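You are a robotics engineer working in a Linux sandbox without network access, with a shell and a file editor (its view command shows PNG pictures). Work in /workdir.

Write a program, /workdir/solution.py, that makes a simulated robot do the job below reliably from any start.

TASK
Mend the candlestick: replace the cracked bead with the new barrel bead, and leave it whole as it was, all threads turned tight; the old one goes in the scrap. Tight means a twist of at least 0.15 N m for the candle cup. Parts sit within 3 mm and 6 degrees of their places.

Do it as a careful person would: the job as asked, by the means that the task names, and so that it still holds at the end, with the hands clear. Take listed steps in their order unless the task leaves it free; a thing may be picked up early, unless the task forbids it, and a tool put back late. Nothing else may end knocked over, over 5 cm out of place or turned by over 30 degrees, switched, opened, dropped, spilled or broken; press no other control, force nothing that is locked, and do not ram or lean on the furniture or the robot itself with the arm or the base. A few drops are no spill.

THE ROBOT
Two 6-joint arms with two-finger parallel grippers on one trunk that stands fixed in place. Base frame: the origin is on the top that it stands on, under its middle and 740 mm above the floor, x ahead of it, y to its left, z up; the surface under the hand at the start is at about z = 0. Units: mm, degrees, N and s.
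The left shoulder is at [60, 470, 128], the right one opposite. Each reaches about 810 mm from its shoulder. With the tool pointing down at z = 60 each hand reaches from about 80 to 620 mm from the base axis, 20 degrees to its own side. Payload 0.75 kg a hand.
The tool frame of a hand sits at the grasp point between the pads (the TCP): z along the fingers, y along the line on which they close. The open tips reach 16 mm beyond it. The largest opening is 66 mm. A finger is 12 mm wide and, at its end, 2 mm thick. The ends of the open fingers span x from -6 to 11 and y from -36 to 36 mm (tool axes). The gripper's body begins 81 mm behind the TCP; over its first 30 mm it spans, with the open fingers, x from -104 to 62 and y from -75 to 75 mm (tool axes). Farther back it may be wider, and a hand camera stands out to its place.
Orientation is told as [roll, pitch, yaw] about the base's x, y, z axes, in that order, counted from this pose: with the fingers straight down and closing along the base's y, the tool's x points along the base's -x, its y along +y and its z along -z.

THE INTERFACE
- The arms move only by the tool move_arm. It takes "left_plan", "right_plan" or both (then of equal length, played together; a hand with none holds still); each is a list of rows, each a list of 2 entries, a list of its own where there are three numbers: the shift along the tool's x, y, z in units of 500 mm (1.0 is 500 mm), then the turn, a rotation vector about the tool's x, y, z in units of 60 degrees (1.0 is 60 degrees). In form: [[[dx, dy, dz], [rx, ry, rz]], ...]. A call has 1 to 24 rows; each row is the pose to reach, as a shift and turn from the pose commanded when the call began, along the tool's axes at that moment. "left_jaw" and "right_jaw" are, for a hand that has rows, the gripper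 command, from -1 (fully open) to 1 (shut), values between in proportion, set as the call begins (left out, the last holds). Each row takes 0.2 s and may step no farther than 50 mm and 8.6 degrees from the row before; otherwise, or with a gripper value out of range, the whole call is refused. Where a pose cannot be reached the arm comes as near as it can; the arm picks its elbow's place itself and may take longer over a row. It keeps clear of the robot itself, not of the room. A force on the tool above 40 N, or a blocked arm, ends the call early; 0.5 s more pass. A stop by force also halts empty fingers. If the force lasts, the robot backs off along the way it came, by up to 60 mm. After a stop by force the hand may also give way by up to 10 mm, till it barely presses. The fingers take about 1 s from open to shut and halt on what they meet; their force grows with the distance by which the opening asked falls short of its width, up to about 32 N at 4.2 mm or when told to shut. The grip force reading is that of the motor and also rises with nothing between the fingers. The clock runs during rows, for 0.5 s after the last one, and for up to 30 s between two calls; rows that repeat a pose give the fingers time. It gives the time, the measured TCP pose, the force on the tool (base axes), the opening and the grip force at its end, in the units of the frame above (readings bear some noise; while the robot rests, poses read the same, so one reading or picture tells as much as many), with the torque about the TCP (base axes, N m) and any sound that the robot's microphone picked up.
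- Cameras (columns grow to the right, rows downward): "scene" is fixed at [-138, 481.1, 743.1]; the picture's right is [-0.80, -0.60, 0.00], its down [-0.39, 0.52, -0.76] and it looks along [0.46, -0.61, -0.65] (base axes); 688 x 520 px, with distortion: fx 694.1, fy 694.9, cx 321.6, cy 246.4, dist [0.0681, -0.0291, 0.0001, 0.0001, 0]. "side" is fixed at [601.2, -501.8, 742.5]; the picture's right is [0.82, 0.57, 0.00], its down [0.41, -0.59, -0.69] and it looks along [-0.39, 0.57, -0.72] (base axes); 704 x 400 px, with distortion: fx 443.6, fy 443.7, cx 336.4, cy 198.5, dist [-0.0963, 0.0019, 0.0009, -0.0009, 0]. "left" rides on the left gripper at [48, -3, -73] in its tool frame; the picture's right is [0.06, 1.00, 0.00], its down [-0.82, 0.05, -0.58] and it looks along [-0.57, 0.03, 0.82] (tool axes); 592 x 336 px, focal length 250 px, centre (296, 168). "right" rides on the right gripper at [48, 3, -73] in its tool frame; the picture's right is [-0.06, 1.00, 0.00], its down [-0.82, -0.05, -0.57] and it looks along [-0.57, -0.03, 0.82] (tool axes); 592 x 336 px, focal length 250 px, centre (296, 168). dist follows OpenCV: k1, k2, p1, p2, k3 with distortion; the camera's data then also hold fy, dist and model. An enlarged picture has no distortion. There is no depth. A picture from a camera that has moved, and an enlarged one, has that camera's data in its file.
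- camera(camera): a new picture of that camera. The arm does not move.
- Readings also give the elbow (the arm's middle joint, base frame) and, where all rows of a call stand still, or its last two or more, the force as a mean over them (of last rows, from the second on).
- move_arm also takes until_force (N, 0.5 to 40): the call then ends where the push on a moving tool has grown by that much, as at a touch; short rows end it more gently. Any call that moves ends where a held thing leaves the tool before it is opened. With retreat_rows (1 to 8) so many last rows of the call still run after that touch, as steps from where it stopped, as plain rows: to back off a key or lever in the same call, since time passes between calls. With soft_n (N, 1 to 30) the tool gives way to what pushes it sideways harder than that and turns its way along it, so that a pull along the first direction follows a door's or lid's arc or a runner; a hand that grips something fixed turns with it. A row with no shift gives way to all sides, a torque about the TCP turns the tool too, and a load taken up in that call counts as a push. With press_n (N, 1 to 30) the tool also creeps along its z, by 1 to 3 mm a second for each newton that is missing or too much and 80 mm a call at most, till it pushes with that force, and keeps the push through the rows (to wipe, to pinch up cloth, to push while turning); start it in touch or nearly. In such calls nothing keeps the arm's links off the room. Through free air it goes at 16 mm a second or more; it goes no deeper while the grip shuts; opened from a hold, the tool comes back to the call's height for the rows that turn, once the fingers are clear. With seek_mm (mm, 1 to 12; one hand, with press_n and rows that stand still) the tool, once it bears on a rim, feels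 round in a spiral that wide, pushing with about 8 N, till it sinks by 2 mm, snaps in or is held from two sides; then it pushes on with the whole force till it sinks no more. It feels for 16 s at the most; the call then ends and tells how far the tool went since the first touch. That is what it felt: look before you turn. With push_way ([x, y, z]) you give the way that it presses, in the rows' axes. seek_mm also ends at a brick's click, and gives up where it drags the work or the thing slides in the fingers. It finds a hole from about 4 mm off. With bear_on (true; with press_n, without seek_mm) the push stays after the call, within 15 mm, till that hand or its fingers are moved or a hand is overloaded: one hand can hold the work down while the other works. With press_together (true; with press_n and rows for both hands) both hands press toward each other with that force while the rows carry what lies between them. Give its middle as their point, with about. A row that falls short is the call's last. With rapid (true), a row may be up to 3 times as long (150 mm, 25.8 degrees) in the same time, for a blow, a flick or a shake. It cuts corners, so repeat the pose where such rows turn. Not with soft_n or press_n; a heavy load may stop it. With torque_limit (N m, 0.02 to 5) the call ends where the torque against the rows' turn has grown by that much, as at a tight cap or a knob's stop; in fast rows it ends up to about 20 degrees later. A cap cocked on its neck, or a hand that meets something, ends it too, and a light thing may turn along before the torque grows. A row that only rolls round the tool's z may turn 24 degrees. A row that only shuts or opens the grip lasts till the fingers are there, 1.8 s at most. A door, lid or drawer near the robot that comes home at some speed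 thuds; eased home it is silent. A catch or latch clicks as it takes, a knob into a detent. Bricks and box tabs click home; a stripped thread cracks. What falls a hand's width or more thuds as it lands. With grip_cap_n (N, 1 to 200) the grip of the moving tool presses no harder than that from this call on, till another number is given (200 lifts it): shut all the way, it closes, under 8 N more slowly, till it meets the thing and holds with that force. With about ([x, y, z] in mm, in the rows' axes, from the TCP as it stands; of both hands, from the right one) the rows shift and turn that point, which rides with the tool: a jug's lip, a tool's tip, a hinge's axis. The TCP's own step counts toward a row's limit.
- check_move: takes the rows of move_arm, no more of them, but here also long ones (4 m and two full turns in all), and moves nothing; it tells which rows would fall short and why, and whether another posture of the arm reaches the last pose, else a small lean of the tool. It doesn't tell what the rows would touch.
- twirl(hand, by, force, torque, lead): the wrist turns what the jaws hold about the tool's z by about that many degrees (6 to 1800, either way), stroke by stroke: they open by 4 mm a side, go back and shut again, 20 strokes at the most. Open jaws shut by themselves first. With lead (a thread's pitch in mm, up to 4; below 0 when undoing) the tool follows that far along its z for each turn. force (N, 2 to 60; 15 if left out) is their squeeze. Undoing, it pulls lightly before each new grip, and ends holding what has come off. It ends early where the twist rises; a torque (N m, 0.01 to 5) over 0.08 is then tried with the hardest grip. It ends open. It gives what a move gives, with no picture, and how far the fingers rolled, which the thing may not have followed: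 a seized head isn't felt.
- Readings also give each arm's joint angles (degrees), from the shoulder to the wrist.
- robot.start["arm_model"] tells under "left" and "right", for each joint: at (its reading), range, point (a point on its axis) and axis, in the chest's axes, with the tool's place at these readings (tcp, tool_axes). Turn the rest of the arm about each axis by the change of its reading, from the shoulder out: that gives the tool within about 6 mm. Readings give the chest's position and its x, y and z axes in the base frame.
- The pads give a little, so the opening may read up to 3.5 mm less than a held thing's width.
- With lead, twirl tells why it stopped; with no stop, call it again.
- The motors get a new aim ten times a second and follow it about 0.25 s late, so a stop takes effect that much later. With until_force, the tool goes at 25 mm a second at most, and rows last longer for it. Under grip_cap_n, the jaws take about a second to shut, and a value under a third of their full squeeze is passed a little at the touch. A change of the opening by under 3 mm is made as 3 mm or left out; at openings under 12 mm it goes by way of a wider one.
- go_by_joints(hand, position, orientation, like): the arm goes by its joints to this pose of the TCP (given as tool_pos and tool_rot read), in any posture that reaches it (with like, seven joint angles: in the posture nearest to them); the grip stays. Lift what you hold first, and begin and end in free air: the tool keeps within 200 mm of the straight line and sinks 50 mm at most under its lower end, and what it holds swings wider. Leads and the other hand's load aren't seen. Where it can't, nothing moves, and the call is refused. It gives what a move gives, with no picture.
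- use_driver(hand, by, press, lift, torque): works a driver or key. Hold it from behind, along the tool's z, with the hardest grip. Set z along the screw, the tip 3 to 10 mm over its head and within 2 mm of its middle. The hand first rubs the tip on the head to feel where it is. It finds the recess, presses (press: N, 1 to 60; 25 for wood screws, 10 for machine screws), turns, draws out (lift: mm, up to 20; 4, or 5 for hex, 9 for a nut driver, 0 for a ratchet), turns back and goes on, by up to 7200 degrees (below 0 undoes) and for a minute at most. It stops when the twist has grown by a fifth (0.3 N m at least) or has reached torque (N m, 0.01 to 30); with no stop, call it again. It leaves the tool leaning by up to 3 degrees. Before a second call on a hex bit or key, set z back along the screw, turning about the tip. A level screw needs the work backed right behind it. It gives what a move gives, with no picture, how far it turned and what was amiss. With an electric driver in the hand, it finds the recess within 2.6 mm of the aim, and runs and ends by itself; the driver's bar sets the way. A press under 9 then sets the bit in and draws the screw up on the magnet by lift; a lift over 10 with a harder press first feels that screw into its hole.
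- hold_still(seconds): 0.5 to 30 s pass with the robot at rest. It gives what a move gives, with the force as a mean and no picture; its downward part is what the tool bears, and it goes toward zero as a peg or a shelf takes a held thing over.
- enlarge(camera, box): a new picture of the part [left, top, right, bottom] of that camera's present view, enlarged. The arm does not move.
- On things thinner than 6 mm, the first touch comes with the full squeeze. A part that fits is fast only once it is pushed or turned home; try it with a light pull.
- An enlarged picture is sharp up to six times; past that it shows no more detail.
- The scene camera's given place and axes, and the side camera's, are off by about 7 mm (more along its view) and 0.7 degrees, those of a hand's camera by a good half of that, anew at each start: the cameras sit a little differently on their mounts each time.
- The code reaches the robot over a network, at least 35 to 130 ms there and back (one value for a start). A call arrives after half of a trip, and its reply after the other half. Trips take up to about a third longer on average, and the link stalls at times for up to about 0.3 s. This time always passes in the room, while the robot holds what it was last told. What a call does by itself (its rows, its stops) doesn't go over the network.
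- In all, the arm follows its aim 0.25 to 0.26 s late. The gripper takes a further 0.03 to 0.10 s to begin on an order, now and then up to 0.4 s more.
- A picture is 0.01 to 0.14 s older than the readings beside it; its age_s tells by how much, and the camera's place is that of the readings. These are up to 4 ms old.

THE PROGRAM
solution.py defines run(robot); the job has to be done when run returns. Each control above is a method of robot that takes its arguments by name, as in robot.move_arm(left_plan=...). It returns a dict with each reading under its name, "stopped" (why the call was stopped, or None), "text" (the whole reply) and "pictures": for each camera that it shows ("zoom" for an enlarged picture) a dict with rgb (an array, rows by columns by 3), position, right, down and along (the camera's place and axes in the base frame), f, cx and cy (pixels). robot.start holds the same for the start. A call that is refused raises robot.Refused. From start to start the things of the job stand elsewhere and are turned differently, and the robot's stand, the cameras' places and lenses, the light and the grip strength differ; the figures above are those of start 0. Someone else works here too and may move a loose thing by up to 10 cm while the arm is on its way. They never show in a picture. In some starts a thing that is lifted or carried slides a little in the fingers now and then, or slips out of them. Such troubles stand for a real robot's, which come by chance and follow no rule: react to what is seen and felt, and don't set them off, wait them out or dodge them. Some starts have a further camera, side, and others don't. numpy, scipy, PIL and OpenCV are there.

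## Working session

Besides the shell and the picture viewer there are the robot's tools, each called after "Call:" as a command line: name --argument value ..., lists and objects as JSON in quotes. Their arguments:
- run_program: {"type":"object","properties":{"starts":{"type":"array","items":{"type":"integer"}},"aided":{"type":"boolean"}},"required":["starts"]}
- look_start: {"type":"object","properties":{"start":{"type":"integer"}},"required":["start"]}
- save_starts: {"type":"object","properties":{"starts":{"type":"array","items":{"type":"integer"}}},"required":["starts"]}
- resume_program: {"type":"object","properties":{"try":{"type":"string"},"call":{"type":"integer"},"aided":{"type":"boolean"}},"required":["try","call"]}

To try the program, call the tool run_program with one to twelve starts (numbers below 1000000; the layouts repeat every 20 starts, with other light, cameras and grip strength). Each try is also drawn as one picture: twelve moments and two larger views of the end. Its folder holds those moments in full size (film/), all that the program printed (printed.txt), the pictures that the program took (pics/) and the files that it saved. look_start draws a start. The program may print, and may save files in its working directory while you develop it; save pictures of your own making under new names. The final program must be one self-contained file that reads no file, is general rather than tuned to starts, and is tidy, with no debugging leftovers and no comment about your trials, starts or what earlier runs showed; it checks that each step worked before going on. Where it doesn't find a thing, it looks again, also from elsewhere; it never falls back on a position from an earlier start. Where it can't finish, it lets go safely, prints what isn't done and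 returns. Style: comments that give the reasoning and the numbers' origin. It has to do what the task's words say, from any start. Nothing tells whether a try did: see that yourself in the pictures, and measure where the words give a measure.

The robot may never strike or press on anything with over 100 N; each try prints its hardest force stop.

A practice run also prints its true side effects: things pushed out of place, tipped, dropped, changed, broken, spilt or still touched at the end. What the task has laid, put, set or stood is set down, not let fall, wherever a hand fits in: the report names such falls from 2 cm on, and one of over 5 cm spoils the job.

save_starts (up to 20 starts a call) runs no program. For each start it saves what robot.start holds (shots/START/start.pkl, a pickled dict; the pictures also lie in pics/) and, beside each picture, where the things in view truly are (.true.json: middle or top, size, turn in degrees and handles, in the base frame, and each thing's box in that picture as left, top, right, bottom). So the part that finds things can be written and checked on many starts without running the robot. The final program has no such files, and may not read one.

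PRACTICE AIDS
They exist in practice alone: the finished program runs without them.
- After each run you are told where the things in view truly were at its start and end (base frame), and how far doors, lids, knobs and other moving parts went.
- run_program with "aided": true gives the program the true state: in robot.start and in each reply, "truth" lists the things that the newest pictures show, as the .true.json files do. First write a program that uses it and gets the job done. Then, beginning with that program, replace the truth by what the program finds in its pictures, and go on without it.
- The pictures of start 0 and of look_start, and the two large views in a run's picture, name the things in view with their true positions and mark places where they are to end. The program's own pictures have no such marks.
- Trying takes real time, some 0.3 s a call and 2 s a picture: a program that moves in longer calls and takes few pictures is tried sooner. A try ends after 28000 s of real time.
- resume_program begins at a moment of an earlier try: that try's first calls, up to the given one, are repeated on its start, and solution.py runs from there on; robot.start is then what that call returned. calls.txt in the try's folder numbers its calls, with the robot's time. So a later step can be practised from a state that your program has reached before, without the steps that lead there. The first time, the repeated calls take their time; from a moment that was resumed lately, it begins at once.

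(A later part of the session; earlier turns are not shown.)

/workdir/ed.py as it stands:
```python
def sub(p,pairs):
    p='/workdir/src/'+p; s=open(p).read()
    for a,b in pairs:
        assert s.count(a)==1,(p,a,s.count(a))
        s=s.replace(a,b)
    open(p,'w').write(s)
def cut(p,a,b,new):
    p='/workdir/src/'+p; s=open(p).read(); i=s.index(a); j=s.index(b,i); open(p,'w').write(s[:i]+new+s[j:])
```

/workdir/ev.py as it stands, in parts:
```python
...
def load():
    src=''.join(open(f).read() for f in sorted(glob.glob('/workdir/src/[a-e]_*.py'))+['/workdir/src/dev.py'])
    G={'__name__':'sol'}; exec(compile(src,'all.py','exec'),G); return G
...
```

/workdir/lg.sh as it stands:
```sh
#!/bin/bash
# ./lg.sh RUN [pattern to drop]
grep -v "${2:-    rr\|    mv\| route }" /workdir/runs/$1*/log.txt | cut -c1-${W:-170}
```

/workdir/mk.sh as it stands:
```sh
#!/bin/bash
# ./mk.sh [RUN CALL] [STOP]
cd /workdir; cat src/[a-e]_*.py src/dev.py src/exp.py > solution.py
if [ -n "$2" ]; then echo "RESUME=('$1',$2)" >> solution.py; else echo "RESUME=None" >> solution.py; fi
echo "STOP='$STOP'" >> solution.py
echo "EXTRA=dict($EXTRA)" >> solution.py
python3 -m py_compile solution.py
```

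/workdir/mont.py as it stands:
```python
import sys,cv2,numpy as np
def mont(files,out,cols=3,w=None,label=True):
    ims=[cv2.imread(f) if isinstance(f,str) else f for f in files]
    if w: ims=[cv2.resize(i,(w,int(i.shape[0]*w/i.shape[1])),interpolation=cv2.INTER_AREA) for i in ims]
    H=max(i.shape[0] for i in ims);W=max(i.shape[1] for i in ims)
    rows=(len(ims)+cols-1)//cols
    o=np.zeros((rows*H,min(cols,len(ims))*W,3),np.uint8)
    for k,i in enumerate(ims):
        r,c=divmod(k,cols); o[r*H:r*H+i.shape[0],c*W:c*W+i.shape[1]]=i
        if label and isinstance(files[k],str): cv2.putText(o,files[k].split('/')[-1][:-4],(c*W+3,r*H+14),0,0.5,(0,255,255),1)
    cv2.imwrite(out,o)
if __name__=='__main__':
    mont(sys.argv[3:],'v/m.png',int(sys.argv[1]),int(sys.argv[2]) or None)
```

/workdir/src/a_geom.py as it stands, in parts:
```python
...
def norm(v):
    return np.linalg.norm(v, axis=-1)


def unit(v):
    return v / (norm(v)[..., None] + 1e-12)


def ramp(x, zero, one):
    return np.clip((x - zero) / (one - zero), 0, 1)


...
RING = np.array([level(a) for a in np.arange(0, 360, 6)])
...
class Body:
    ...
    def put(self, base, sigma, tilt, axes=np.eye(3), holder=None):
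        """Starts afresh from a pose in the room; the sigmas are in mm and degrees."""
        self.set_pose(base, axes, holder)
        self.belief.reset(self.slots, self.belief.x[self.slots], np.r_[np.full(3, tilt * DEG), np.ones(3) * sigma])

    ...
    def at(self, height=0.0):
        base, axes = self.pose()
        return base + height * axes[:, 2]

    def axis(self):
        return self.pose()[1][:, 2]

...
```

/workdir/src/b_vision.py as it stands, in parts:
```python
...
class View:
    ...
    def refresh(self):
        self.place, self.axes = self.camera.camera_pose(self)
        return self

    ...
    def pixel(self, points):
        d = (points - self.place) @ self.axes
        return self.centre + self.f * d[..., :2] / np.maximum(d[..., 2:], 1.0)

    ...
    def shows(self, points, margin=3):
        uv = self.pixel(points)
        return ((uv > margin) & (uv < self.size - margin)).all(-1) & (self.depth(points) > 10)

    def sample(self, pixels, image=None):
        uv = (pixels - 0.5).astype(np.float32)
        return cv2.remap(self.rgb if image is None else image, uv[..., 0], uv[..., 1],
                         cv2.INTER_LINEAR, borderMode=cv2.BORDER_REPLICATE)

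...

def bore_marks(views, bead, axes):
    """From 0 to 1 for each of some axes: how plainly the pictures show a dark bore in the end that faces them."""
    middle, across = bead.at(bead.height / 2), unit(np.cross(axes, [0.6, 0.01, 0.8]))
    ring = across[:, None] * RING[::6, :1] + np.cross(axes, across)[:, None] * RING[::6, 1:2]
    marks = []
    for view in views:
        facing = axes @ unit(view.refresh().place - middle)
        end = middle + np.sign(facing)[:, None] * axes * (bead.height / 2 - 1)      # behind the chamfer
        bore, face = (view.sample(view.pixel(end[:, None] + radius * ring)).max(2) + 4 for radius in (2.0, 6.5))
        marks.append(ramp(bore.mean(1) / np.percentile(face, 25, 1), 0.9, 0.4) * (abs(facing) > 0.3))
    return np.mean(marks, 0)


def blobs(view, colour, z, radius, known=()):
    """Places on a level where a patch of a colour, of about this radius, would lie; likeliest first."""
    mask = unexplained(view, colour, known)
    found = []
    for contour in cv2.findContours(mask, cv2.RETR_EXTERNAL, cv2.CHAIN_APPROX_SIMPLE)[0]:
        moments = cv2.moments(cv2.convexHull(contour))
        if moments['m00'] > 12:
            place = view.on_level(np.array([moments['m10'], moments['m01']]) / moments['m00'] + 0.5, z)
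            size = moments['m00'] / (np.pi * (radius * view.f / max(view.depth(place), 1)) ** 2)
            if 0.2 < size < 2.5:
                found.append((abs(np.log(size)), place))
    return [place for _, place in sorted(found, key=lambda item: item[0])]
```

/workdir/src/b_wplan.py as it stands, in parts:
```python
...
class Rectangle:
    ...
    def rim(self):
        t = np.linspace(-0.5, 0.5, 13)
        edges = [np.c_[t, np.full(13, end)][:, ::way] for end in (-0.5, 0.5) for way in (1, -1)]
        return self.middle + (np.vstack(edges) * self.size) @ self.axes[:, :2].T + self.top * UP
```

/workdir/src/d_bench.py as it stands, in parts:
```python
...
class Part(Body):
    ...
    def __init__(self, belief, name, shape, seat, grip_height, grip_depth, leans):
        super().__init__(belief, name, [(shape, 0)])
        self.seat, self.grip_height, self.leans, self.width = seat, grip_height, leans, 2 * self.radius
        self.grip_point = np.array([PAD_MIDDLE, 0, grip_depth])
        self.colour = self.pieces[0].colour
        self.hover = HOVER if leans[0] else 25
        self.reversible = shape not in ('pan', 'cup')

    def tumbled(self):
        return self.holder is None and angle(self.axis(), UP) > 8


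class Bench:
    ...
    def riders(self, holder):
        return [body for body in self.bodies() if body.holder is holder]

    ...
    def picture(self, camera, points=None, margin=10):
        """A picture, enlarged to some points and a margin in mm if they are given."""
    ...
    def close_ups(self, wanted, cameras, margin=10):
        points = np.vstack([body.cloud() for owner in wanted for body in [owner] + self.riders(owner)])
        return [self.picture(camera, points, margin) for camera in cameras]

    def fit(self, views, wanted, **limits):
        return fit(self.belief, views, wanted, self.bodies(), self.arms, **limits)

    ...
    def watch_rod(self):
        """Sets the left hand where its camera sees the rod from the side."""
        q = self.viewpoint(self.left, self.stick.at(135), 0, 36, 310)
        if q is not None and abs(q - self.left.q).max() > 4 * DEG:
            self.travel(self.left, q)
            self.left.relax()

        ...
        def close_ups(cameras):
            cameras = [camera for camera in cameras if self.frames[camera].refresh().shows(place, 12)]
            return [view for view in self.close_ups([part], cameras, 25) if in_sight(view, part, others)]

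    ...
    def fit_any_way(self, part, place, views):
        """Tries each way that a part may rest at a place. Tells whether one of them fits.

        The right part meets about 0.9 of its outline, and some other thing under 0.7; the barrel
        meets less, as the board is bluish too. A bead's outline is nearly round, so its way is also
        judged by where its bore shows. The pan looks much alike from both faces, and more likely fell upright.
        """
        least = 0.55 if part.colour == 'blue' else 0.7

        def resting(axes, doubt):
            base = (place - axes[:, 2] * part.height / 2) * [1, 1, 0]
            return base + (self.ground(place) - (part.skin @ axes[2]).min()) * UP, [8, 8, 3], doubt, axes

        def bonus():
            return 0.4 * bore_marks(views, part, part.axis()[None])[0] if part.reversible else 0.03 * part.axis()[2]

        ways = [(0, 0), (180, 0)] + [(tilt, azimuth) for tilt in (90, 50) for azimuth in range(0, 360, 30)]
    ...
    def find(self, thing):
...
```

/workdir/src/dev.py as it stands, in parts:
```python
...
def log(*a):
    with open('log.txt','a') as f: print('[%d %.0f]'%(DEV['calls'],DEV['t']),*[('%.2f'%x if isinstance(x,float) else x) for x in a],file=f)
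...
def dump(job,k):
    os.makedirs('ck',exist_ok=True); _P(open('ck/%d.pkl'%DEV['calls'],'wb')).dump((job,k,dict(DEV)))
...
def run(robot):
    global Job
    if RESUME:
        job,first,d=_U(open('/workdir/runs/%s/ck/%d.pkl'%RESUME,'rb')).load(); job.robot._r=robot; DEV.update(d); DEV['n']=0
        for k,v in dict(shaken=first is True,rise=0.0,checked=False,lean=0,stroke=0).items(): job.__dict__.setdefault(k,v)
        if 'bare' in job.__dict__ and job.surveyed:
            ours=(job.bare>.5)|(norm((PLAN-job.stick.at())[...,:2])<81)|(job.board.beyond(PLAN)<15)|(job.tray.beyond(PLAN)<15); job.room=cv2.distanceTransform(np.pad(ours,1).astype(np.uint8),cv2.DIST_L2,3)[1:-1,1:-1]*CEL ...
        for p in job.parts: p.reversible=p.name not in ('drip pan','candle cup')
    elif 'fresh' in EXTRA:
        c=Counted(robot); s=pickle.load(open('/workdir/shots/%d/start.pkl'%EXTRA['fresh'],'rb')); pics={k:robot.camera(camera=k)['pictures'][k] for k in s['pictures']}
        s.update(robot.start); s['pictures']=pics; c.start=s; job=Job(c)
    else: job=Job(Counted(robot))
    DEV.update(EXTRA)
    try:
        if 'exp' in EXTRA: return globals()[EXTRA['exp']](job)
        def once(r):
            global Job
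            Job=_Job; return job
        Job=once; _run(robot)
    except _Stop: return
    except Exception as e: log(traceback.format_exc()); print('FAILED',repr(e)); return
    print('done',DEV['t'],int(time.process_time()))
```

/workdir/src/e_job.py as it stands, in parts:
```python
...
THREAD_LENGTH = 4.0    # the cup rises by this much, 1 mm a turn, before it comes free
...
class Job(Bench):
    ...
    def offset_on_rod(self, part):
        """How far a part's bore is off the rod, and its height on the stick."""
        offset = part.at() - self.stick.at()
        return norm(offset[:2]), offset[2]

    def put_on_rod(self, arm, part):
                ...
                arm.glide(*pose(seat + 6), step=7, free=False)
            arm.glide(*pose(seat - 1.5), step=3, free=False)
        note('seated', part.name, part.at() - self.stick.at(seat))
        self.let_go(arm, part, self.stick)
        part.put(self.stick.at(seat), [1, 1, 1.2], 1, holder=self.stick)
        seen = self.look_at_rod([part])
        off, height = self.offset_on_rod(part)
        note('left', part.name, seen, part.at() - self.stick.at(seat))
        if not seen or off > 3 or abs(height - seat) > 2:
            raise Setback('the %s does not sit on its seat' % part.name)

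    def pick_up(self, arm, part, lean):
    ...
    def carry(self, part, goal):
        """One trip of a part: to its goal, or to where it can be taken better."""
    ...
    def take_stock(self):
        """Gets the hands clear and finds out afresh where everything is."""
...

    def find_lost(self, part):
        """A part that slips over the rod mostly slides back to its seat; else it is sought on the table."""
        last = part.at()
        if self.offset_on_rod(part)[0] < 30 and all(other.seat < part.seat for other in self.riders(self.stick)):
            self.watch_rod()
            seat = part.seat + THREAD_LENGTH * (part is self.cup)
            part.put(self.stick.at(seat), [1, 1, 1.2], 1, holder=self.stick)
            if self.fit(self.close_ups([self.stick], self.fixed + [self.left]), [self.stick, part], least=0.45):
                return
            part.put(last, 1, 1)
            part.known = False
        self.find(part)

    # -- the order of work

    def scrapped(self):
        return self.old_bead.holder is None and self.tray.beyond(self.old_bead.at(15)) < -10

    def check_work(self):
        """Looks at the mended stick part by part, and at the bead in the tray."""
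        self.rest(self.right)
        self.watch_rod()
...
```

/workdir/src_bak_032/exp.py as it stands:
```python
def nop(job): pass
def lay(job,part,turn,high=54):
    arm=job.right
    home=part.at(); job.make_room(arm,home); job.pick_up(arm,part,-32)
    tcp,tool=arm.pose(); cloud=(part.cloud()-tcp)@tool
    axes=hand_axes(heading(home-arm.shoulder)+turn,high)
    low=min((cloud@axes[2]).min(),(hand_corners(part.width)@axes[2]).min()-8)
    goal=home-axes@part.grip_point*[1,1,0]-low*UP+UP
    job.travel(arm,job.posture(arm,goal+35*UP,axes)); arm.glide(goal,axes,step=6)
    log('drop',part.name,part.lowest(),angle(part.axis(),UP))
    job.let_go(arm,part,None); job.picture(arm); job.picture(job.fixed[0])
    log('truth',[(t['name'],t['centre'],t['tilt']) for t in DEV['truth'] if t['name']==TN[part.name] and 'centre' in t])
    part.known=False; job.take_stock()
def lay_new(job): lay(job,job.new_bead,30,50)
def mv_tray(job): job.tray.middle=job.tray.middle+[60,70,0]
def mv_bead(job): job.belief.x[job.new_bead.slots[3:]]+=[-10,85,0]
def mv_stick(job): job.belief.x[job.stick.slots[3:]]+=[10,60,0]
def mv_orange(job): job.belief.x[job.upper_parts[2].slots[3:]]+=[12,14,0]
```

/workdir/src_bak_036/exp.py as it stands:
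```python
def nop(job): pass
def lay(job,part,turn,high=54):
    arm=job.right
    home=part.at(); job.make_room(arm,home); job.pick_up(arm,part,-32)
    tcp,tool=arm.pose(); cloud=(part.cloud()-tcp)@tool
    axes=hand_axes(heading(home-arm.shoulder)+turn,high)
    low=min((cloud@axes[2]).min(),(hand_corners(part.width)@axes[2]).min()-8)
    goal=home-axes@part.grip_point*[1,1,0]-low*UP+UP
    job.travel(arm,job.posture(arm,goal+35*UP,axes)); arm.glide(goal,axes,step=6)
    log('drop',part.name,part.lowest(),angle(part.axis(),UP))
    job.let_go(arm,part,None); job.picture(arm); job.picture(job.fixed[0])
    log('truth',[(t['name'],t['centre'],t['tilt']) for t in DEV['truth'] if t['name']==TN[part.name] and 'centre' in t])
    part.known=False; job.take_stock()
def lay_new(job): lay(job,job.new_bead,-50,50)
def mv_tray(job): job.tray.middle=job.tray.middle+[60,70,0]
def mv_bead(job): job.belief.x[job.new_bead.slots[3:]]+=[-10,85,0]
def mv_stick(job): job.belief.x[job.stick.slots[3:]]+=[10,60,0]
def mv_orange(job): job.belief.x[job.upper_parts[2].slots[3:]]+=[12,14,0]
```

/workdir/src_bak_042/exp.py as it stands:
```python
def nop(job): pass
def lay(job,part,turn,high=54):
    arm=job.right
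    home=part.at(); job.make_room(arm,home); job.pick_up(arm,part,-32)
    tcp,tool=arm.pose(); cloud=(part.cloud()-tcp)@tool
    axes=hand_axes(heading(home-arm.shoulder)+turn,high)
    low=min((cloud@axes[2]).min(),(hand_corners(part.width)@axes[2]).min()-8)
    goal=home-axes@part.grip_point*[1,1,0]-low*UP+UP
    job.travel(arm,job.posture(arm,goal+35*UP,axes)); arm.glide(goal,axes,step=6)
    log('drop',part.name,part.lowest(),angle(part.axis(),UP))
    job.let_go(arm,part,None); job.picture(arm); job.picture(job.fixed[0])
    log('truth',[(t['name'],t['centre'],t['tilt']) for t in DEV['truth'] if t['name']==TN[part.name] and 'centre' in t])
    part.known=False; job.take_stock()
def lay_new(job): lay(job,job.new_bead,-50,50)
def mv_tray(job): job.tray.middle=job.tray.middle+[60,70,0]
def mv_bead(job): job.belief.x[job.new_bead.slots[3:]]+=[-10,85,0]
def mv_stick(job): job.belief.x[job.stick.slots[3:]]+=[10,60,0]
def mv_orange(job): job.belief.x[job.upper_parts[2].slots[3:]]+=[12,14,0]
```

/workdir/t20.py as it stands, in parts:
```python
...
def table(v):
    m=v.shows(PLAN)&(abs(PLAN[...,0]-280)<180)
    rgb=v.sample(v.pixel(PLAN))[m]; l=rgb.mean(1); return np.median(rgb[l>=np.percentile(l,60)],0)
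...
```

```bash
cd /workdir && grep -l "does not sit" runs/*/printed.txt; python3 - <<'E'
from ed import *
cut('b_vision.py','def bore_marks','def blobs','''def bore_marks(views, part, axes):
    """From 0 to 1 for each of some axes: how plainly the pictures show the dark mouth of the bore that faces them."""
    middle, across = part.at(part.height / 2), unit(np.cross(axes, [0.6, 0.01, 0.8]))
    ring = across[:, None] * RING[::6, :1] + np.cross(axes, across)[:, None] * RING[::6, 1:2]
    marks = []
    for view in views:
        facing = axes @ unit(view.refresh().place - middle)
        height = np.where(facing > 0, part.bore_length - 1, 1)      # behind the chamfers
        mouth = middle + (height[:, None] - part.height / 2) * axes
        bore, face = (view.sample(view.pixel(mouth[:, None] + radius * ring)).max(2) + 4 for radius in (2.0, 6.5))
        marks.append(ramp(bore.mean(1) / np.percentile(face, 25, 1), 0.9, 0.4) * (abs(facing) > 0.3))
    return np.mean(marks, 0)


''')
sub('d_bench.py',[("""        self.reversible = shape not in ('pan', 'cup')
""","""        self.reversible = shape not in ('pan', 'cup')
        self.bore_length = 5.0 if shape == 'pan' else self.height      # the pan is a dish with a thin floor
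"""),
("""        meets less, as the board is bluish too. A bead's outline is nearly round, so its way is also
        judged by where its bore shows. The pan looks much alike from both faces, and more likely fell upright.
""","""        meets less, as the board is bluish too. A bead's outline is nearly round, and the pan's is
        much the same from both faces, so the way is also judged by where the bore shows.
"""),
("""            return 0.4 * bore_marks(views, part, part.axis()[None])[0] if part.reversible else 0.03 * part.axis()[2]
""","""            return 0.4 * bore_marks(views, part, part.axis()[None])[0]
""")])
sub('e_job.py',[("""        if not seen or off > 3 or abs(height - seat) > 2:
            raise Setback""","""        if not seen or off > 3 or abs(height - seat) > 2:
            part.known = False
            raise Setback""")])
cut('e_job.py','    def find_lost','    # -- the order of work','''    def find_lost(self, part):
        """A part that was last seen over the rod has mostly slid to its seat; else it is sought on the table."""
        last = part.at()
        if self.offset_on_rod(part)[0] < 30 and all(other.seat < part.seat for other in self.riders(self.stick)):
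            self.watch_rod()
            seat = part.seat + THREAD_LENGTH * (part is self.cup)
            for cameras in (self.fixed + [self.left], [self.left], self.fixed):
                part.put(self.stick.at(seat), [1, 1, 1.2], 1, holder=self.stick)
                seen = self.fit(self.close_ups([self.stick], cameras), [self.stick, part], least=0.45)
                if seen and norm(part.at() - self.stick.at(seat)) < 3:
                    return
            part.put(last, 1, 1)
            part.known = False
        self.find(part)

''')
sub('dev.py',[("        for p in job.parts: p.reversible=p.name not in ('drip pan','candle cup')\n","        for p in job.parts: p.reversible=p.name not in ('drip pan','candle cup'); p.bore_length=5.0 if p.name=='drip pan' else p.height\n")])
E
ls runs/045_start100/ck runs/045_start100/pics/*.png | head -40 | tr '\n' ' '
STOP='take off the purple bead' EXTRA="show=['pan']" ./mk.sh 045_start100 30; grep -n "def tumbled" -A3 src/d_bench.py; sed -n 28,33p runs/045_start100/calls.txt; head -3 runs/045_start100/calls.txt; tail -2 runs/045_start100/calls.txt
```

```text
runs/042_start100/printed.txt
runs/045_start100/pics/168_scene.png runs/045_start100/pics/169_right.png runs/045_start100/pics/170_left.png runs/045_start100/pics/171_side.png runs/045_start100/pics/174_zoom.png runs/045_start100/pics/176_zoom.png runs/045_start100/pics/177_zoom.png runs/045_start100/pics/179_zoom.png runs/045_start100/pics/182_zoom.png runs/045_start100/pics/185_zoom.png runs/045_start100/pics/187_zoom.png runs/045_start100/pics/191_zoom.png runs/045_start100/pics/192_zoom.png runs/045_start100/pics/194_zoom.png runs/045_start100/pics/198_zoom.png runs/045_start100/pics/200_scene.png runs/045_start100/pics/201_side.png runs/045_start100/pics/202_left.png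 runs/045_start100/pics/203_right.png runs/045_start100/pics/204_zoom.png runs/045_start100/pics/207_zoom.png runs/045_start100/pics/208_zoom.png runs/045_start100/pics/209_zoom.png runs/045_start100/pics/210_zoom.png runs/045_start100/pics/211_scene.png runs/045_start100/pics/212_side.png runs/045_start100/pics/213_left.png runs/045_start100/pics/214_right.png runs/045_start100/pics/215_zoom.png runs/045_start100/pics/216_zoom.png runs/045_start100/pics/219_zoom.png runs/045_start100/pics/220_zoom.png runs/045_start100/pics/224_scene.png runs/045_start100/pics/225_side.png runs/045_start100/pics/226_left.png runs/045_start100/pics/227_right.png runs/045_start100/pics/228_zoom.png runs/045_start100/pics/229_zoom.png runs/045_start100/pics/232_zoom.png runs/045_start100/pics/233_zoom.png 23:    def tumbled(self):
24-        return self.holder is None and angle(self.axis(), UP) > 8
25-
26-
28 51.3 s camera
29 51.4 s camera
30 51.5 s camera
31 52.8 s enlarge
32 56.2 s move_arm
33 57.0 s move_arm
1 0.9 s go_by_joints
2 1.7 s go_by_joints
3 1.8 s enlarge
198 301.6 s enlarge
199 301.7 s enlarge
```

Call:
resume_program --try "045_start100" --call 171 --aided true

```text
start 100: the program ran to its end; ended at 302 s after 28 calls; force stops 0; side effects: none; picture: runs/046_start100/film.png
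truly, at the start (base frame, mm): green ball bead middle [305.0, -40.0, 46.0], turned -90.0 degrees; brass spacer middle [305.0, -40.0, 68.0], turned -90.0 degrees; barrel bead middle [264.0, 175.0, 15.0], turned -21.0 degrees; brass spacer middle [305.0, -40.0, 110.0], turned -90.0 degrees; orange ball bead middle [305.0, -40.0, 129.0], turned -90.0 degrees; purple cone bead middle [305.0, -40.0, 153.0], turned -90.0 degrees; drip pan middle [305.0, -40.0, 170.0], turned -90.0 degrees; candle cup middle [305.0, -40.0, 188.0], turned -90.0 degrees; cracked bead middle [305.0, -40.0, 89.0], turned -90.0 degrees; scrap top [365.0, 160.0, 4.0], turned -90.0 degrees; candlestick foot middle [305.0, -40.0, 88.0], turned -90.0 degrees; scrap tray middle [365.0, 160.0, 11.0], turned -90.0 degrees; bead board middle [300.0, -255.0, 3.0], turned -90.0 degrees; leaflet middle [547.0, -82.0, 133.0], turned -89.0 degrees; square stone middle [253.0, 502.0, 13.0], turned -101.0 degrees; oval stone middle [193.0, 502.0, 14.0], turned -112.0 degrees
truly, at the end (base frame, mm): green ball bead middle [305.0, -40.0, 46.0], turned -90.0 degrees; brass spacer middle [305.0, -40.0, 68.0], turned -90.0 degrees; barrel bead middle [264.0, 175.0, 15.0], turned -21.0 degrees; brass spacer middle [305.0, -40.0, 110.0], turned -90.0 degrees; orange ball bead middle [305.0, -40.0, 130.0], turned -90.0 degrees; purple cone bead middle [305.0, -40.0, 153.0], turned -90.0 degrees; drip pan middle [423.0, -225.0, 12.0], turned 153.0 degrees; candle cup middle [340.0, -191.0, 26.0], turned -33.0 degrees; cracked bead middle [305.0, -40.0, 89.0], turned -90.0 degrees; scrap top [365.0, 160.0, 4.0], turned -90.0 degrees; candlestick foot middle [305.0, -40.0, 88.0], turned -90.0 degrees; bead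 board middle [300.0, -255.0, 3.0], turned -90.0 degrees; scrap tray middle [365.0, 160.0, 11.0], turned -90.0 degrees; leaflet middle [547.0, -82.0, 133.0], turned -89.0 degrees
```

```bash
cd /workdir && r=$(ls runs | tail -1); echo $r; ./lg.sh $r '    rr\|    mv\|route\|truth\|BAD' | tail -90
```

```text
046_start100
[30 264] ===== take stock
[36 267]   fit [1, 2, 3, 4] ssrl ok 552/640 s13 stick [300.8 -39.5  -0.0] 0.0
[46 274]   fit [5, 6, 7, 8] ssrl ok 346/433 s17 p pan [ 415.6 -222.9    1.1] 10.2 e[-6  2 -4] t169
[46 274] way 0.80 0.00 [ 415.6 -222.9    1.1] 10.24 1.92
[46 274]   fit [9, 10, 11, 12] ssrl ok 348/434 s22 p pan [ 419.1 -222.9   19.5] 169.8 e[-5  2  1] t169
[46 274] way 0.80 0.40 [ 419.1 -222.9   19.5] 169.77 -177.59
[46 274]   fit [13, 14, 15, 16] ssrl ok 341/432 s51 p pan [ 415.2 -222.8    1.4] 10.2 e[-7  2 -4] t169
[46 274] way 0.79 0.00 [ 415.2 -222.8    1.4] 10.16 0.72
[46 274]   fit [17, 18, 19, 20] ssrl ok 347/432 s53 p pan [ 415.2 -222.8    1.4] 10.6 e[-7  2 -4] t169
[46 274] way 0.80 0.00 [ 415.2 -222.8    1.4] 10.61 0.28
[46 274]   fit [21, 22, 23, 24] ssrl ok 348/434 s51 p pan [ 415.4 -222.9    1.4] 10.2 e[-6  2 -4] t169
[46 274] way 0.80 0.00 [ 415.4 -222.9    1.4] 10.22 1.86
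[46 274] lies drip pan [ 417.8 -223.0   12.6] 169.77 -177.59
[58 302]   fit [25, 26, 27, 28] ssrl ok 343/366 s8 e cup [ 335.3 -188.3    6.3] 0.3 e[-5  3  0] t0
[58 302] way 0.94 0.00 [ 335.3 -188.3    6.3] 0.33 -30.05
[58 302]   fit [29, 30, 31, 32] ssrl ok 338/365 s19 e cup [ 335.3 -188.3    6.3] 0.5 e[-5  3  0] t0
[58 302] way 0.93 0.00 [ 335.3 -188.3    6.3] 0.46 -87.32
[58 302] lies candle cup [ 335.4 -188.4   26.0] 0.00 0.00
[58 302] ===== take off the purple bead
```

```bash
cd /workdir && cat >> src/exp.py <<'E'
def right_pan(job):
    pan=job.upper_parts[0]
    for _ in range(5):
        log('=====','right'); dump(job,False)
        try: job.carry(pan,job.board)
        except Setback as e: log('SETBACK',e); pan.known=False
        job.picture(job.right)
        if not pan.known: job.take_stock()
        if not pan.tumbled(): break
E
EXTRA="show=['pan'],exp='right_pan'" ./mk.sh 046_start100 58
```

```text
(no output)
```

Call:
resume_program --try "046_start100" --call 199 --aided true

```text
start 100: the program ran to its end; ended at 376 s after 52 calls; force stops 0; side effects: none; picture: runs/047_start100/film.png
truly, at the start (base frame, mm): green ball bead middle [305.0, -40.0, 46.0], turned -90.0 degrees; brass spacer middle [305.0, -40.0, 68.0], turned -90.0 degrees; barrel bead middle [264.0, 175.0, 15.0], turned -21.0 degrees; brass spacer middle [305.0, -40.0, 110.0], turned -90.0 degrees; orange ball bead middle [305.0, -40.0, 129.0], turned -90.0 degrees; purple cone bead middle [305.0, -40.0, 153.0], turned -90.0 degrees; drip pan middle [305.0, -40.0, 170.0], turned -90.0 degrees; candle cup middle [305.0, -40.0, 188.0], turned -90.0 degrees; cracked bead middle [305.0, -40.0, 89.0], turned -90.0 degrees; scrap top [365.0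, 160.0, 4.0], turned -90.0 degrees; candlestick foot middle [305.0, -40.0, 88.0], turned -90.0 degrees; scrap tray middle [365.0, 160.0, 11.0], turned -90.0 degrees; bead board middle [300.0, -255.0, 3.0], turned -90.0 degrees; leaflet middle [547.0, -82.0, 133.0], turned -89.0 degrees; square stone middle [253.0, 502.0, 13.0], turned -101.0 degrees; oval stone middle [193.0, 502.0, 14.0], turned -112.0 degrees
truly, at the end (base frame, mm): green ball bead middle [305.0, -40.0, 46.0], turned -90.0 degrees; brass spacer middle [305.0, -40.0, 68.0], turned -90.0 degrees; barrel bead middle [264.0, 175.0, 15.0], turned -21.0 degrees; brass spacer middle [305.0, -40.0, 110.0], turned -89.0 degrees; orange ball bead middle [305.0, -40.0, 130.0], turned -89.0 degrees; purple cone bead middle [305.0, -40.0, 153.0], turned -89.0 degrees; drip pan middle [371.0, -240.0, 13.0], turned 176.0 degrees; candle cup middle [340.0, -191.0, 26.0], turned -33.0 degrees; cracked bead middle [305.0, -39.0, 89.0], turned -89.0 degrees; scrap top [365.0, 160.0, 4.0], turned -90.0 degrees; candlestick foot middle [305.0, -40.0, 88.0], turned -90.0 degrees; bead board middle [300.0, -255.0, 3.0], turned -90.0 degrees; scrap tray middle [365.0, 160.0, 11.0], turned -90.0 degrees; leaflet middle [550.0, -80.0, 133.0], turned -89.0 degrees
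```

```bash
cd /workdir && r=$(ls runs | tail -1); echo $r; W=200 ./lg.sh $r '    rr\|BAD' | tail -90
```

```text
047_start100
[64 313]     mv r [ 414.7 -233.3   26.8] lean 46.0 F [-4.4, -1.9, 1.6] Tz 0.11 w 66.10 lag [-0.3  0.2  0.9  0.0 -0.1 -0.3] 
[65 315]     mv r [ 419.6 -224.1   25.2] lean 46.6 F [-3.5, -2.5, 6.7] Tz -0.27 w 65.90 lag [-0.0 -0.1  0.3 -0.5  0.0  1.3] 
[66 316]     mv r [ 419.9 -225.1   25.0] lean 47.1 F [1.4, 0.6, 9.4] Tz -0.40 w 66.10 lag [ 0.3 -0.0 -0.6  0.7  0.5  0.3] 
[67 317]     mv r [ 419.8 -225.8   24.9] lean 46.9 F [1.6, 0.1, 9.8] Tz -0.42 w 66.10 lag [ 0.2 -0.2 -0.7  1.0  0.5  0.4] 
[67 317] reached drip pan [3.2 1.7 4.8]
[68 319]     mv r [ 418.2 -224.7   24.8] lean 47.0 F [-0.6, 1.1, 10.8] Tz -0.54 w 55.40 lag [ 0.4 -0.2 -0.5  1.2  0.8  0.2] 
[69 321]     mv r [ 416.1 -225.8   57.2] lean 46.6 F [0.3, 1.0, -5.3] Tz 0.01 w 55.40 lag [ 0.3  1.7  1.1  1.1  0.0 -1.4] 
[70 321]       truth [('drip pan', 422.0, -226.0, 45.0, 154.0, 170)]
[70 321]   fit [2] r ok 126/197 s1 p pan [ 419.5 -222.9   51.5] 168.7 e[-4  3  0] t170
[70 321] held drip pan [ 4.2 -0.1  0.7] 127.06
[70 321] plan drip pan right None [ 372.0 -264.0    6.0]
[70 321] route right 1 6.60 [26, 31]
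[71 327]     mv r [ 346.1 -274.0   71.6] lean 16.2 F [-4.8, -4.1, -0.6] Tz 0.06 w 55.40 lag [-0.1  0.5  0.9  0.2 -0.3  0.2] 
[72 330]     mv r [ 370.2 -258.2   65.6] lean 46.0 F [-3.9, -4.9, 0.6] Tz 0.09 w 55.40 lag [ 0.1  0.4  0.8  0.4 -0.3  0.3] 
[73 330]       truth [('drip pan', 375.0, -273.0, 58.0, -176.0, 83)]
[73 330]   fit [3] r ok 154/199 s1 p pan [ 372.9 -263.8   62.0] 81.6 e[-2  2  5] t83
[73 330] held drip pan [ 4.3 -0.2  0.4] 126.98
[74 332]     mv r [ 369.0 -261.2   42.9] lean 46.1 F [-1.8, -0.5, 8.3] Tz 0.14 w 55.10 lag [ 0.4  0.0 -0.1 -0.0  0.4 -0.5] 
[75 333]     mv r [ 371.6 -259.7   40.0] lean 46.1 F [-6.9, -5.8, 12.8] Tz 0.20 w 54.50 lag [ 0.3 -0.2  0.4 -0.4  1.0 -0.5] 
[75 333] down drip pan [ 2.3 -0.9 30.3]
[76 334]     mv r [ 371.7 -257.5   33.3] lean 45.3 F [-2.4, -1.8, 1.5] Tz 0.05 w 65.50 lag [ 0.4  0.4  0.5 -0.1 -0.1  0.0] 
[77 337]     mv r [ 365.8 -229.1   61.1] lean 45.4 F [-0.7, 0.0, -2.8] Tz -0.12 w 65.50 lag [-0.2  1.7  0.8  0.1 -0.4  0.5] 
[78 337]       truth [('drip pan', 371.0, -240.0, 13.0, 176.0, 0)]
[79 338]     mv l [219.5  67.3 184.2] lean 25.6 F [-0.6, 0.5, -0.3] Tz 0.04 w 66.10 lag [ 0.2  0.4  0.9  0.1 -0.3  0.5] 
[80 338]     mv r [ 365.7 -228.8   61.5] lean 45.3 F [0.7, -0.4, -2.8] Tz -0.07 w 65.50 lag [-0.2  1.7  0.8  0.2 -0.3  0.5] 
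[81 340]     mv r [ 361.7 -211.5   75.7] lean 45.4 F [-2.8, -5.0, 0.2] Tz -0.13 w 65.50 lag [-0.2  0.7  0.7  0.3 -0.3  0.6] 
[81 340] route left 0 65.30 [76, 179]
[82 343]     mv l [189.7 303.0 280.4] lean 4.7 F [1.6, -3.8, 3.0] Tz -0.08 w 66.10 lag [ 0.7  0.7  0.1 -0.1  0.2 -0.0] 
[82 343] route right 1 -2.90 [0, 169]
[83 349]     mv r [ 223.0 -277.3  288.1] lean 7.7 F [2.8, 2.0, 3.4] Tz 0.05 w 65.50 lag [-0.3  1.1 -0.4  0.2 -0.0 -0.2] 
[84 350]     mv r [ 195.8 -297.1  278.7] lean 7.6 F [2.4, 1.9, 2.1] Tz 0.06 w 65.50 lag [ 0.0  1.0 -0.0  0.2 -0.2  0.2] 
[85 350]       truth [('drip pan', 371.0, -240.0, 13.0, 176.0, 0)]
[86 350]       truth [('drip pan', 371.0, -240.0, 13.0, 176.0, 0)]
[87 350]       truth [('drip pan', 371.0, -240.0, 13.0, 176.0, 0)]
[88 350]       truth [('drip pan', 371.0, -240.0, 13.0, 176.0, 0)]
[88 350]   fit [4, 5, 6, 7] ssrl ok 526/654 s14 stick [301.5 -37.7  -0.0] 0.0
[89 350]       truth [('drip pan', 371.0, -240.0, 13.0, 176.0, 0)]
[90 350]       truth [('drip pan', 371.0, -240.0, 13.0, 176.0, 0)]
[91 350]       truth [('drip pan', 371.0, -240.0, 13.0, 176.0, 0)]
[92 350]       truth [('drip pan', 371.0, -240.0, 13.0, 176.0, 0)]
[93 350]       truth [('drip pan', 371.0, -240.0, 13.0, 176.0, 0)]
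[94 350]       truth [('drip pan', 371.0, -240.0, 13.0, 176.0, 0)]
[94 350] route right 0 141.50 [167, 164]
[95 354]     mv r [ 254.8 -313.8  210.1] lean 0.4 F [0.0, 1.9, 2.1] Tz -0.07 w 65.50 lag [ 0.8  0.1  0.0 -0.4  0.0  0.7] 
[95 354] route left 0 61.50 [180, 81]
[96 357]     mv l [258.6  -6.0 266.5] lean 9.6 F [-4.4, 12.2, -6.0] Tz 0.08 w 66.10 lag [-0.2  1.2 -0.4 -0.2  0.8  0.4] 
[97 357]       truth [('drip pan', 371.0, -240.0, 13.0, 176.0, 0)]
[98 357]       truth [('drip pan', 371.0, -240.0, 13.0, 176.0, 0)]
[98 357]   fit [8, 9, 10, 11] ssrl ok 359/454 s6 p pan [ 367.0 -237.4    6.1] 0.8 e[-4  3  0] t0
[98 357] way 0.79 0.31 [ 367.0 -237.4    6.1] 0.81 145.81
[98 357]   fit [12, 13, 14, 15] ssrl ok 361/454 s8 p pan [ 366.8 -237.3   25.1] 179.2 e[-4  3  5] t0
[98 357] way 0.80 0.00 [ 366.8 -237.3   25.1] 179.24 -31.62
[98 357]   fit [16, 17, 18, 19] ssrl ok 357/454 s45 p pan [ 366.7 -237.2    6.4] 0.4 e[-4  3  0] t0
[98 357] way 0.79 0.31 [ 366.7 -237.2    6.4] 0.36 163.51
[98 357]   fit [20, 21, 22, 23] ssrl ok 360/454 s47 p pan [ 366.8 -237.3    6.4] 0.5 e[-4  3  0] t0
[98 357] way 0.79 0.31 [ 366.8 -237.3    6.4] 0.49 136.38
[98 357]   fit [24, 25, 26, 27] ssrl ok 360/454 s43 p pan [ 366.8 -237.3    6.3] 0.8 e[-4  3  0] t0
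[98 357] way 0.79 0.31 [ 366.8 -237.3    6.3] 0.77 142.92
[98 357]   fit [28, 29, 30, 31] ssrl ok 358/453 s43 p pan [ 366.8 -237.3    6.3] 0.7 e[-4  3  0] t0
[98 357] way 0.79 0.31 [ 366.8 -237.3    6.3] 0.75 142.90
[98 357]   fit [32, 33, 34, 35] ssrl ok 359/454 s42 p pan [ 366.9 -237.3    6.3] 0.8 e[-4  3  0] t0
[98 357] way 0.79 0.31 [ 366.9 -237.3    6.3] 0.79 136.81
[98 357]   fit [36, 37, 38, 39] ssrl ok 360/454 s45 p pan [ 366.8 -237.3    6.4] 0.8 e[-4  3  0] t0
[98 357] way 0.79 0.31 [ 366.8 -237.3    6.4] 0.76 142.02
[98 357]   fit [40, 41, 42, 43] ssrl ok 361/454 s45 p pan [ 366.9 -237.3    6.3] 0.7 e[-4  3  0] t0
[98 357] way 0.80 0.31 [ 366.9 -237.3    6.3] 0.75 150.15
[98 357]   fit [44, 45, 46, 47] ssrl ok 362/456 s45 p pan [ 366.9 -237.3    6.3] 1.0 e[-4  3  0] t0
[98 357] way 0.79 0.31 [ 366.9 -237.3    6.3] 0.97 150.52
[98 357] lies drip pan [ 366.8 -237.2   13.0] 0.00 0.00
[98 357] route left 0 68.80 [80, 178]
[99 368]     mv l [189.2 302.6 278.6] lean 5.1 F [1.1, -3.3, 3.8] Tz -0.08 w 66.10 lag [ 0.6  0.4  0.4  0.2 -0.0 -0.2] 
[99 368] route right 0 141.20 [164, 169]
[100 370]     mv r [ 195.8 -298.5  276.7] lean 7.2 F [1.1, -1.2, -2.4] Tz 0.06 w 65.50 lag [-0.2  0.8  1.2  0.4 -0.4  0.0] 
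[101 370]       truth [('drip pan', 371.0, -240.0, 13.0, 176.0, 0)]
[102 370]       truth [('drip pan', 371.0, -240.0, 13.0, 176.0, 0)]
[103 370]       truth [('drip pan', 371.0, -240.0, 13.0, 176.0, 0)]
[104 370]       truth [('drip pan', 371.0, -240.0, 13.0, 176.0, 0)]
[105 370]       truth [('drip pan', 371.0, -240.0, 13.0, 176.0, 0)]
[106 370]       truth [('drip pan', 371.0, -240.0, 13.0, 176.0, 0)]
[106 370] route right 0 140.90 [169, 160]
[107 373]     mv r [ 239.5 -278.8  223.9] lean 0.0 F [-0.2, 1.0, 2.8] Tz -0.05 w 65.50 lag [ 0.3 -0.0  0.1 -0.1  0.3  0.6] 
[107 373] route left 0 56.10 [177, 76]
[108 376]     mv l [221.5  73.6 181.9] lean 24.5 F [-1.9, 5.5, -0.9] Tz 0.06 w 66.10 lag [-0.1  0.1  1.3 -0.2  0.4  0.6] 
[109 376]       truth [('drip pan', 371.0, -240.0, 13.0, 176.0, 0)]
[110 376]       truth [('drip pan', 371.0, -240.0, 13.0, 176.0, 0)]
[110 376]   fit [48, 49] sr ok 112/145 s4 e cup [ 336.9 -188.3    5.8] 0.3 e[-3  3  0] t0
[110 376] way 0.77 0.01 [ 336.9 -188.3    5.8] 0.33 -12.78
[110 376]   fit [50, 51] sr ok 110/145 s17 e cup [ 336.8 -188.5    5.8] 1.0 e[-3  3  0] t0
[110 376] way 0.76 0.01 [ 336.8 -188.5    5.8] 1.05 37.07
[110 376] lies candle cup [ 337.0 -188.3   26.0] 0.00 0.00
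```

```bash
cd /workdir && W=200 ./lg.sh 047 '    rr\|BAD' | head -14; ls runs/047_start100/film; python3 mont.py 4 470 runs/047_start100/dbg/00{1,2,3}.jpg $(ls runs/047_start100/film/* | head -9)
```

```text
[58 302] ===== right
[58 302] stand drip pan right 46
[58 302] route right 1 2.00 [146, 17]
[59 308]     mv r [ 399.1 -255.7   55.8] lean 46.1 F [0.5, -0.4, 2.0] Tz 0.02 w 66.10 lag [-0.2  0.3  0.0 -0.5  0.3  0.5] 
[60 308]     mv r [ 400.3 -254.3   48.4] lean 46.1 F [0.9, -0.6, 2.6] Tz 0.02 w 66.10 lag [-0.3  0.3  0.2  0.3  0.2 -0.3] 
[61 308]       truth [('drip pan', 423.0, -225.0, 12.0, 153.0, 169)]
[61 308]   fit [1] r ok 134/183 s8 p pan [ 420.9 -222.1   19.3] 169.6 e[-3  3  0] t169
[62 311]     mv r [ 414.8 -232.0   27.0] lean 46.1 F [-4.7, -2.0, 1.8] Tz 0.04 w 66.10 lag [-0.2  0.3  0.8 -0.4  0.0  0.7] 
[63 312]     mv r [ 412.3 -233.7   26.9] lean 46.2 F [4.6, 1.5, -1.9] Tz 0.00 w 66.10 lag [0.2 1.3 0.2 0.0 0.2 0.2] 
[64 313]     mv r [ 414.7 -233.3   26.8] lean 46.0 F [-4.4, -1.9, 1.6] Tz 0.11 w 66.10 lag [-0.3  0.2  0.9  0.0 -0.1 -0.3] 
[65 315]     mv r [ 419.6 -224.1   25.2] lean 46.6 F [-3.5, -2.5, 6.7] Tz -0.27 w 65.90 lag [-0.0 -0.1  0.3 -0.5  0.0  1.3] 
[66 316]     mv r [ 419.9 -225.1   25.0] lean 47.1 F [1.4, 0.6, 9.4] Tz -0.40 w 66.10 lag [ 0.3 -0.0 -0.6  0.7  0.5  0.3] 
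[67 317]     mv r [ 419.8 -225.8   24.9] lean 46.9 F [1.6, 0.1, 9.8] Tz -0.42 w 66.10 lag [ 0.2 -0.2 -0.7  1.0  0.5  0.4] 
[67 317] reached drip pan [3.2 1.7 4.8]
00_264s.png
01_294s.png
02_294s.png
03_311s.png
04_327s.png
05_349s.png
06_349s.png
07_351s.png
08_370s.png
09_370s.png
10_370s.png
11_376s.png
```

View /workdir/v/m.png

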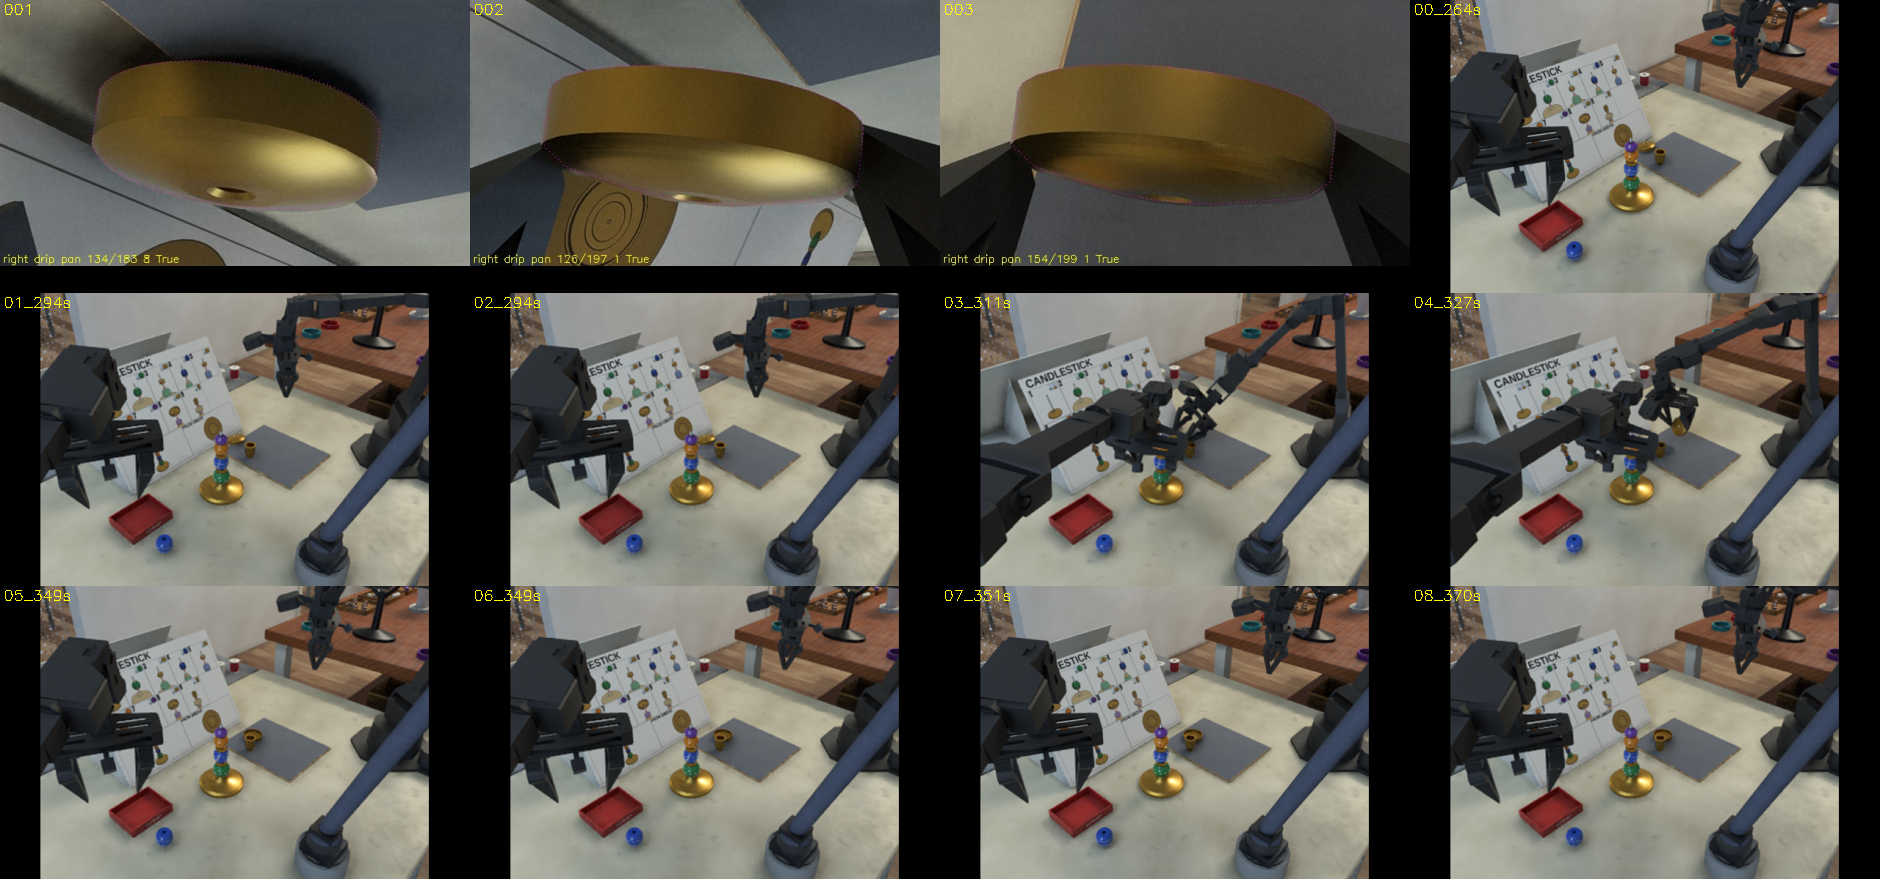

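```bash
cd /workdir && cat > t28.py <<'E'
import ev,glob,sys,json,numpy as np,cv2
G=ev.G; G['note']=lambda *a:print(*a)
job,_,_=G['_U'](open('runs/045_start100/ck/30.pkl','rb')).load()
tiles=[]
for n,cam in zip((200,201,202,203),job.fixed+job.arms):
    f='runs/045_start100/pics/%d_%s'%(n,cam.name); p=json.load(open(f+'.json')); p['rgb']=cv2.imread(f+'.png')[:,:,::-1]
    if 'position' not in p: print(p.keys())
    v=G['View'](p,cam).refresh()
    pts=np.stack(np.meshgrid(np.arange(260,460,.5),np.arange(60,260,.5),[13.],indexing='ij'),-1)[:,:,0]
    rgb=v.sample(v.pixel(pts)); im=rgb.clip(0,255).astype(np.uint8)[:,:,::-1].copy()
    for q in job.tray.rim(): cv2.circle(im,(int((q[1]-60)*2),int((q[0]-260)*2)),1,(0,255,0),-1)
    m=G['plan_view'](v,13)[:,65:115,165:215]
    tiles.append(np.vstack([im,cv2.resize((m.transpose(1,2,0)*255).astype(np.uint8),(400,400),interpolation=0)]))
cv2.imwrite('v/m.png',np.hstack(tiles))
E
python3 t28.py
```

```text
(no output)
```

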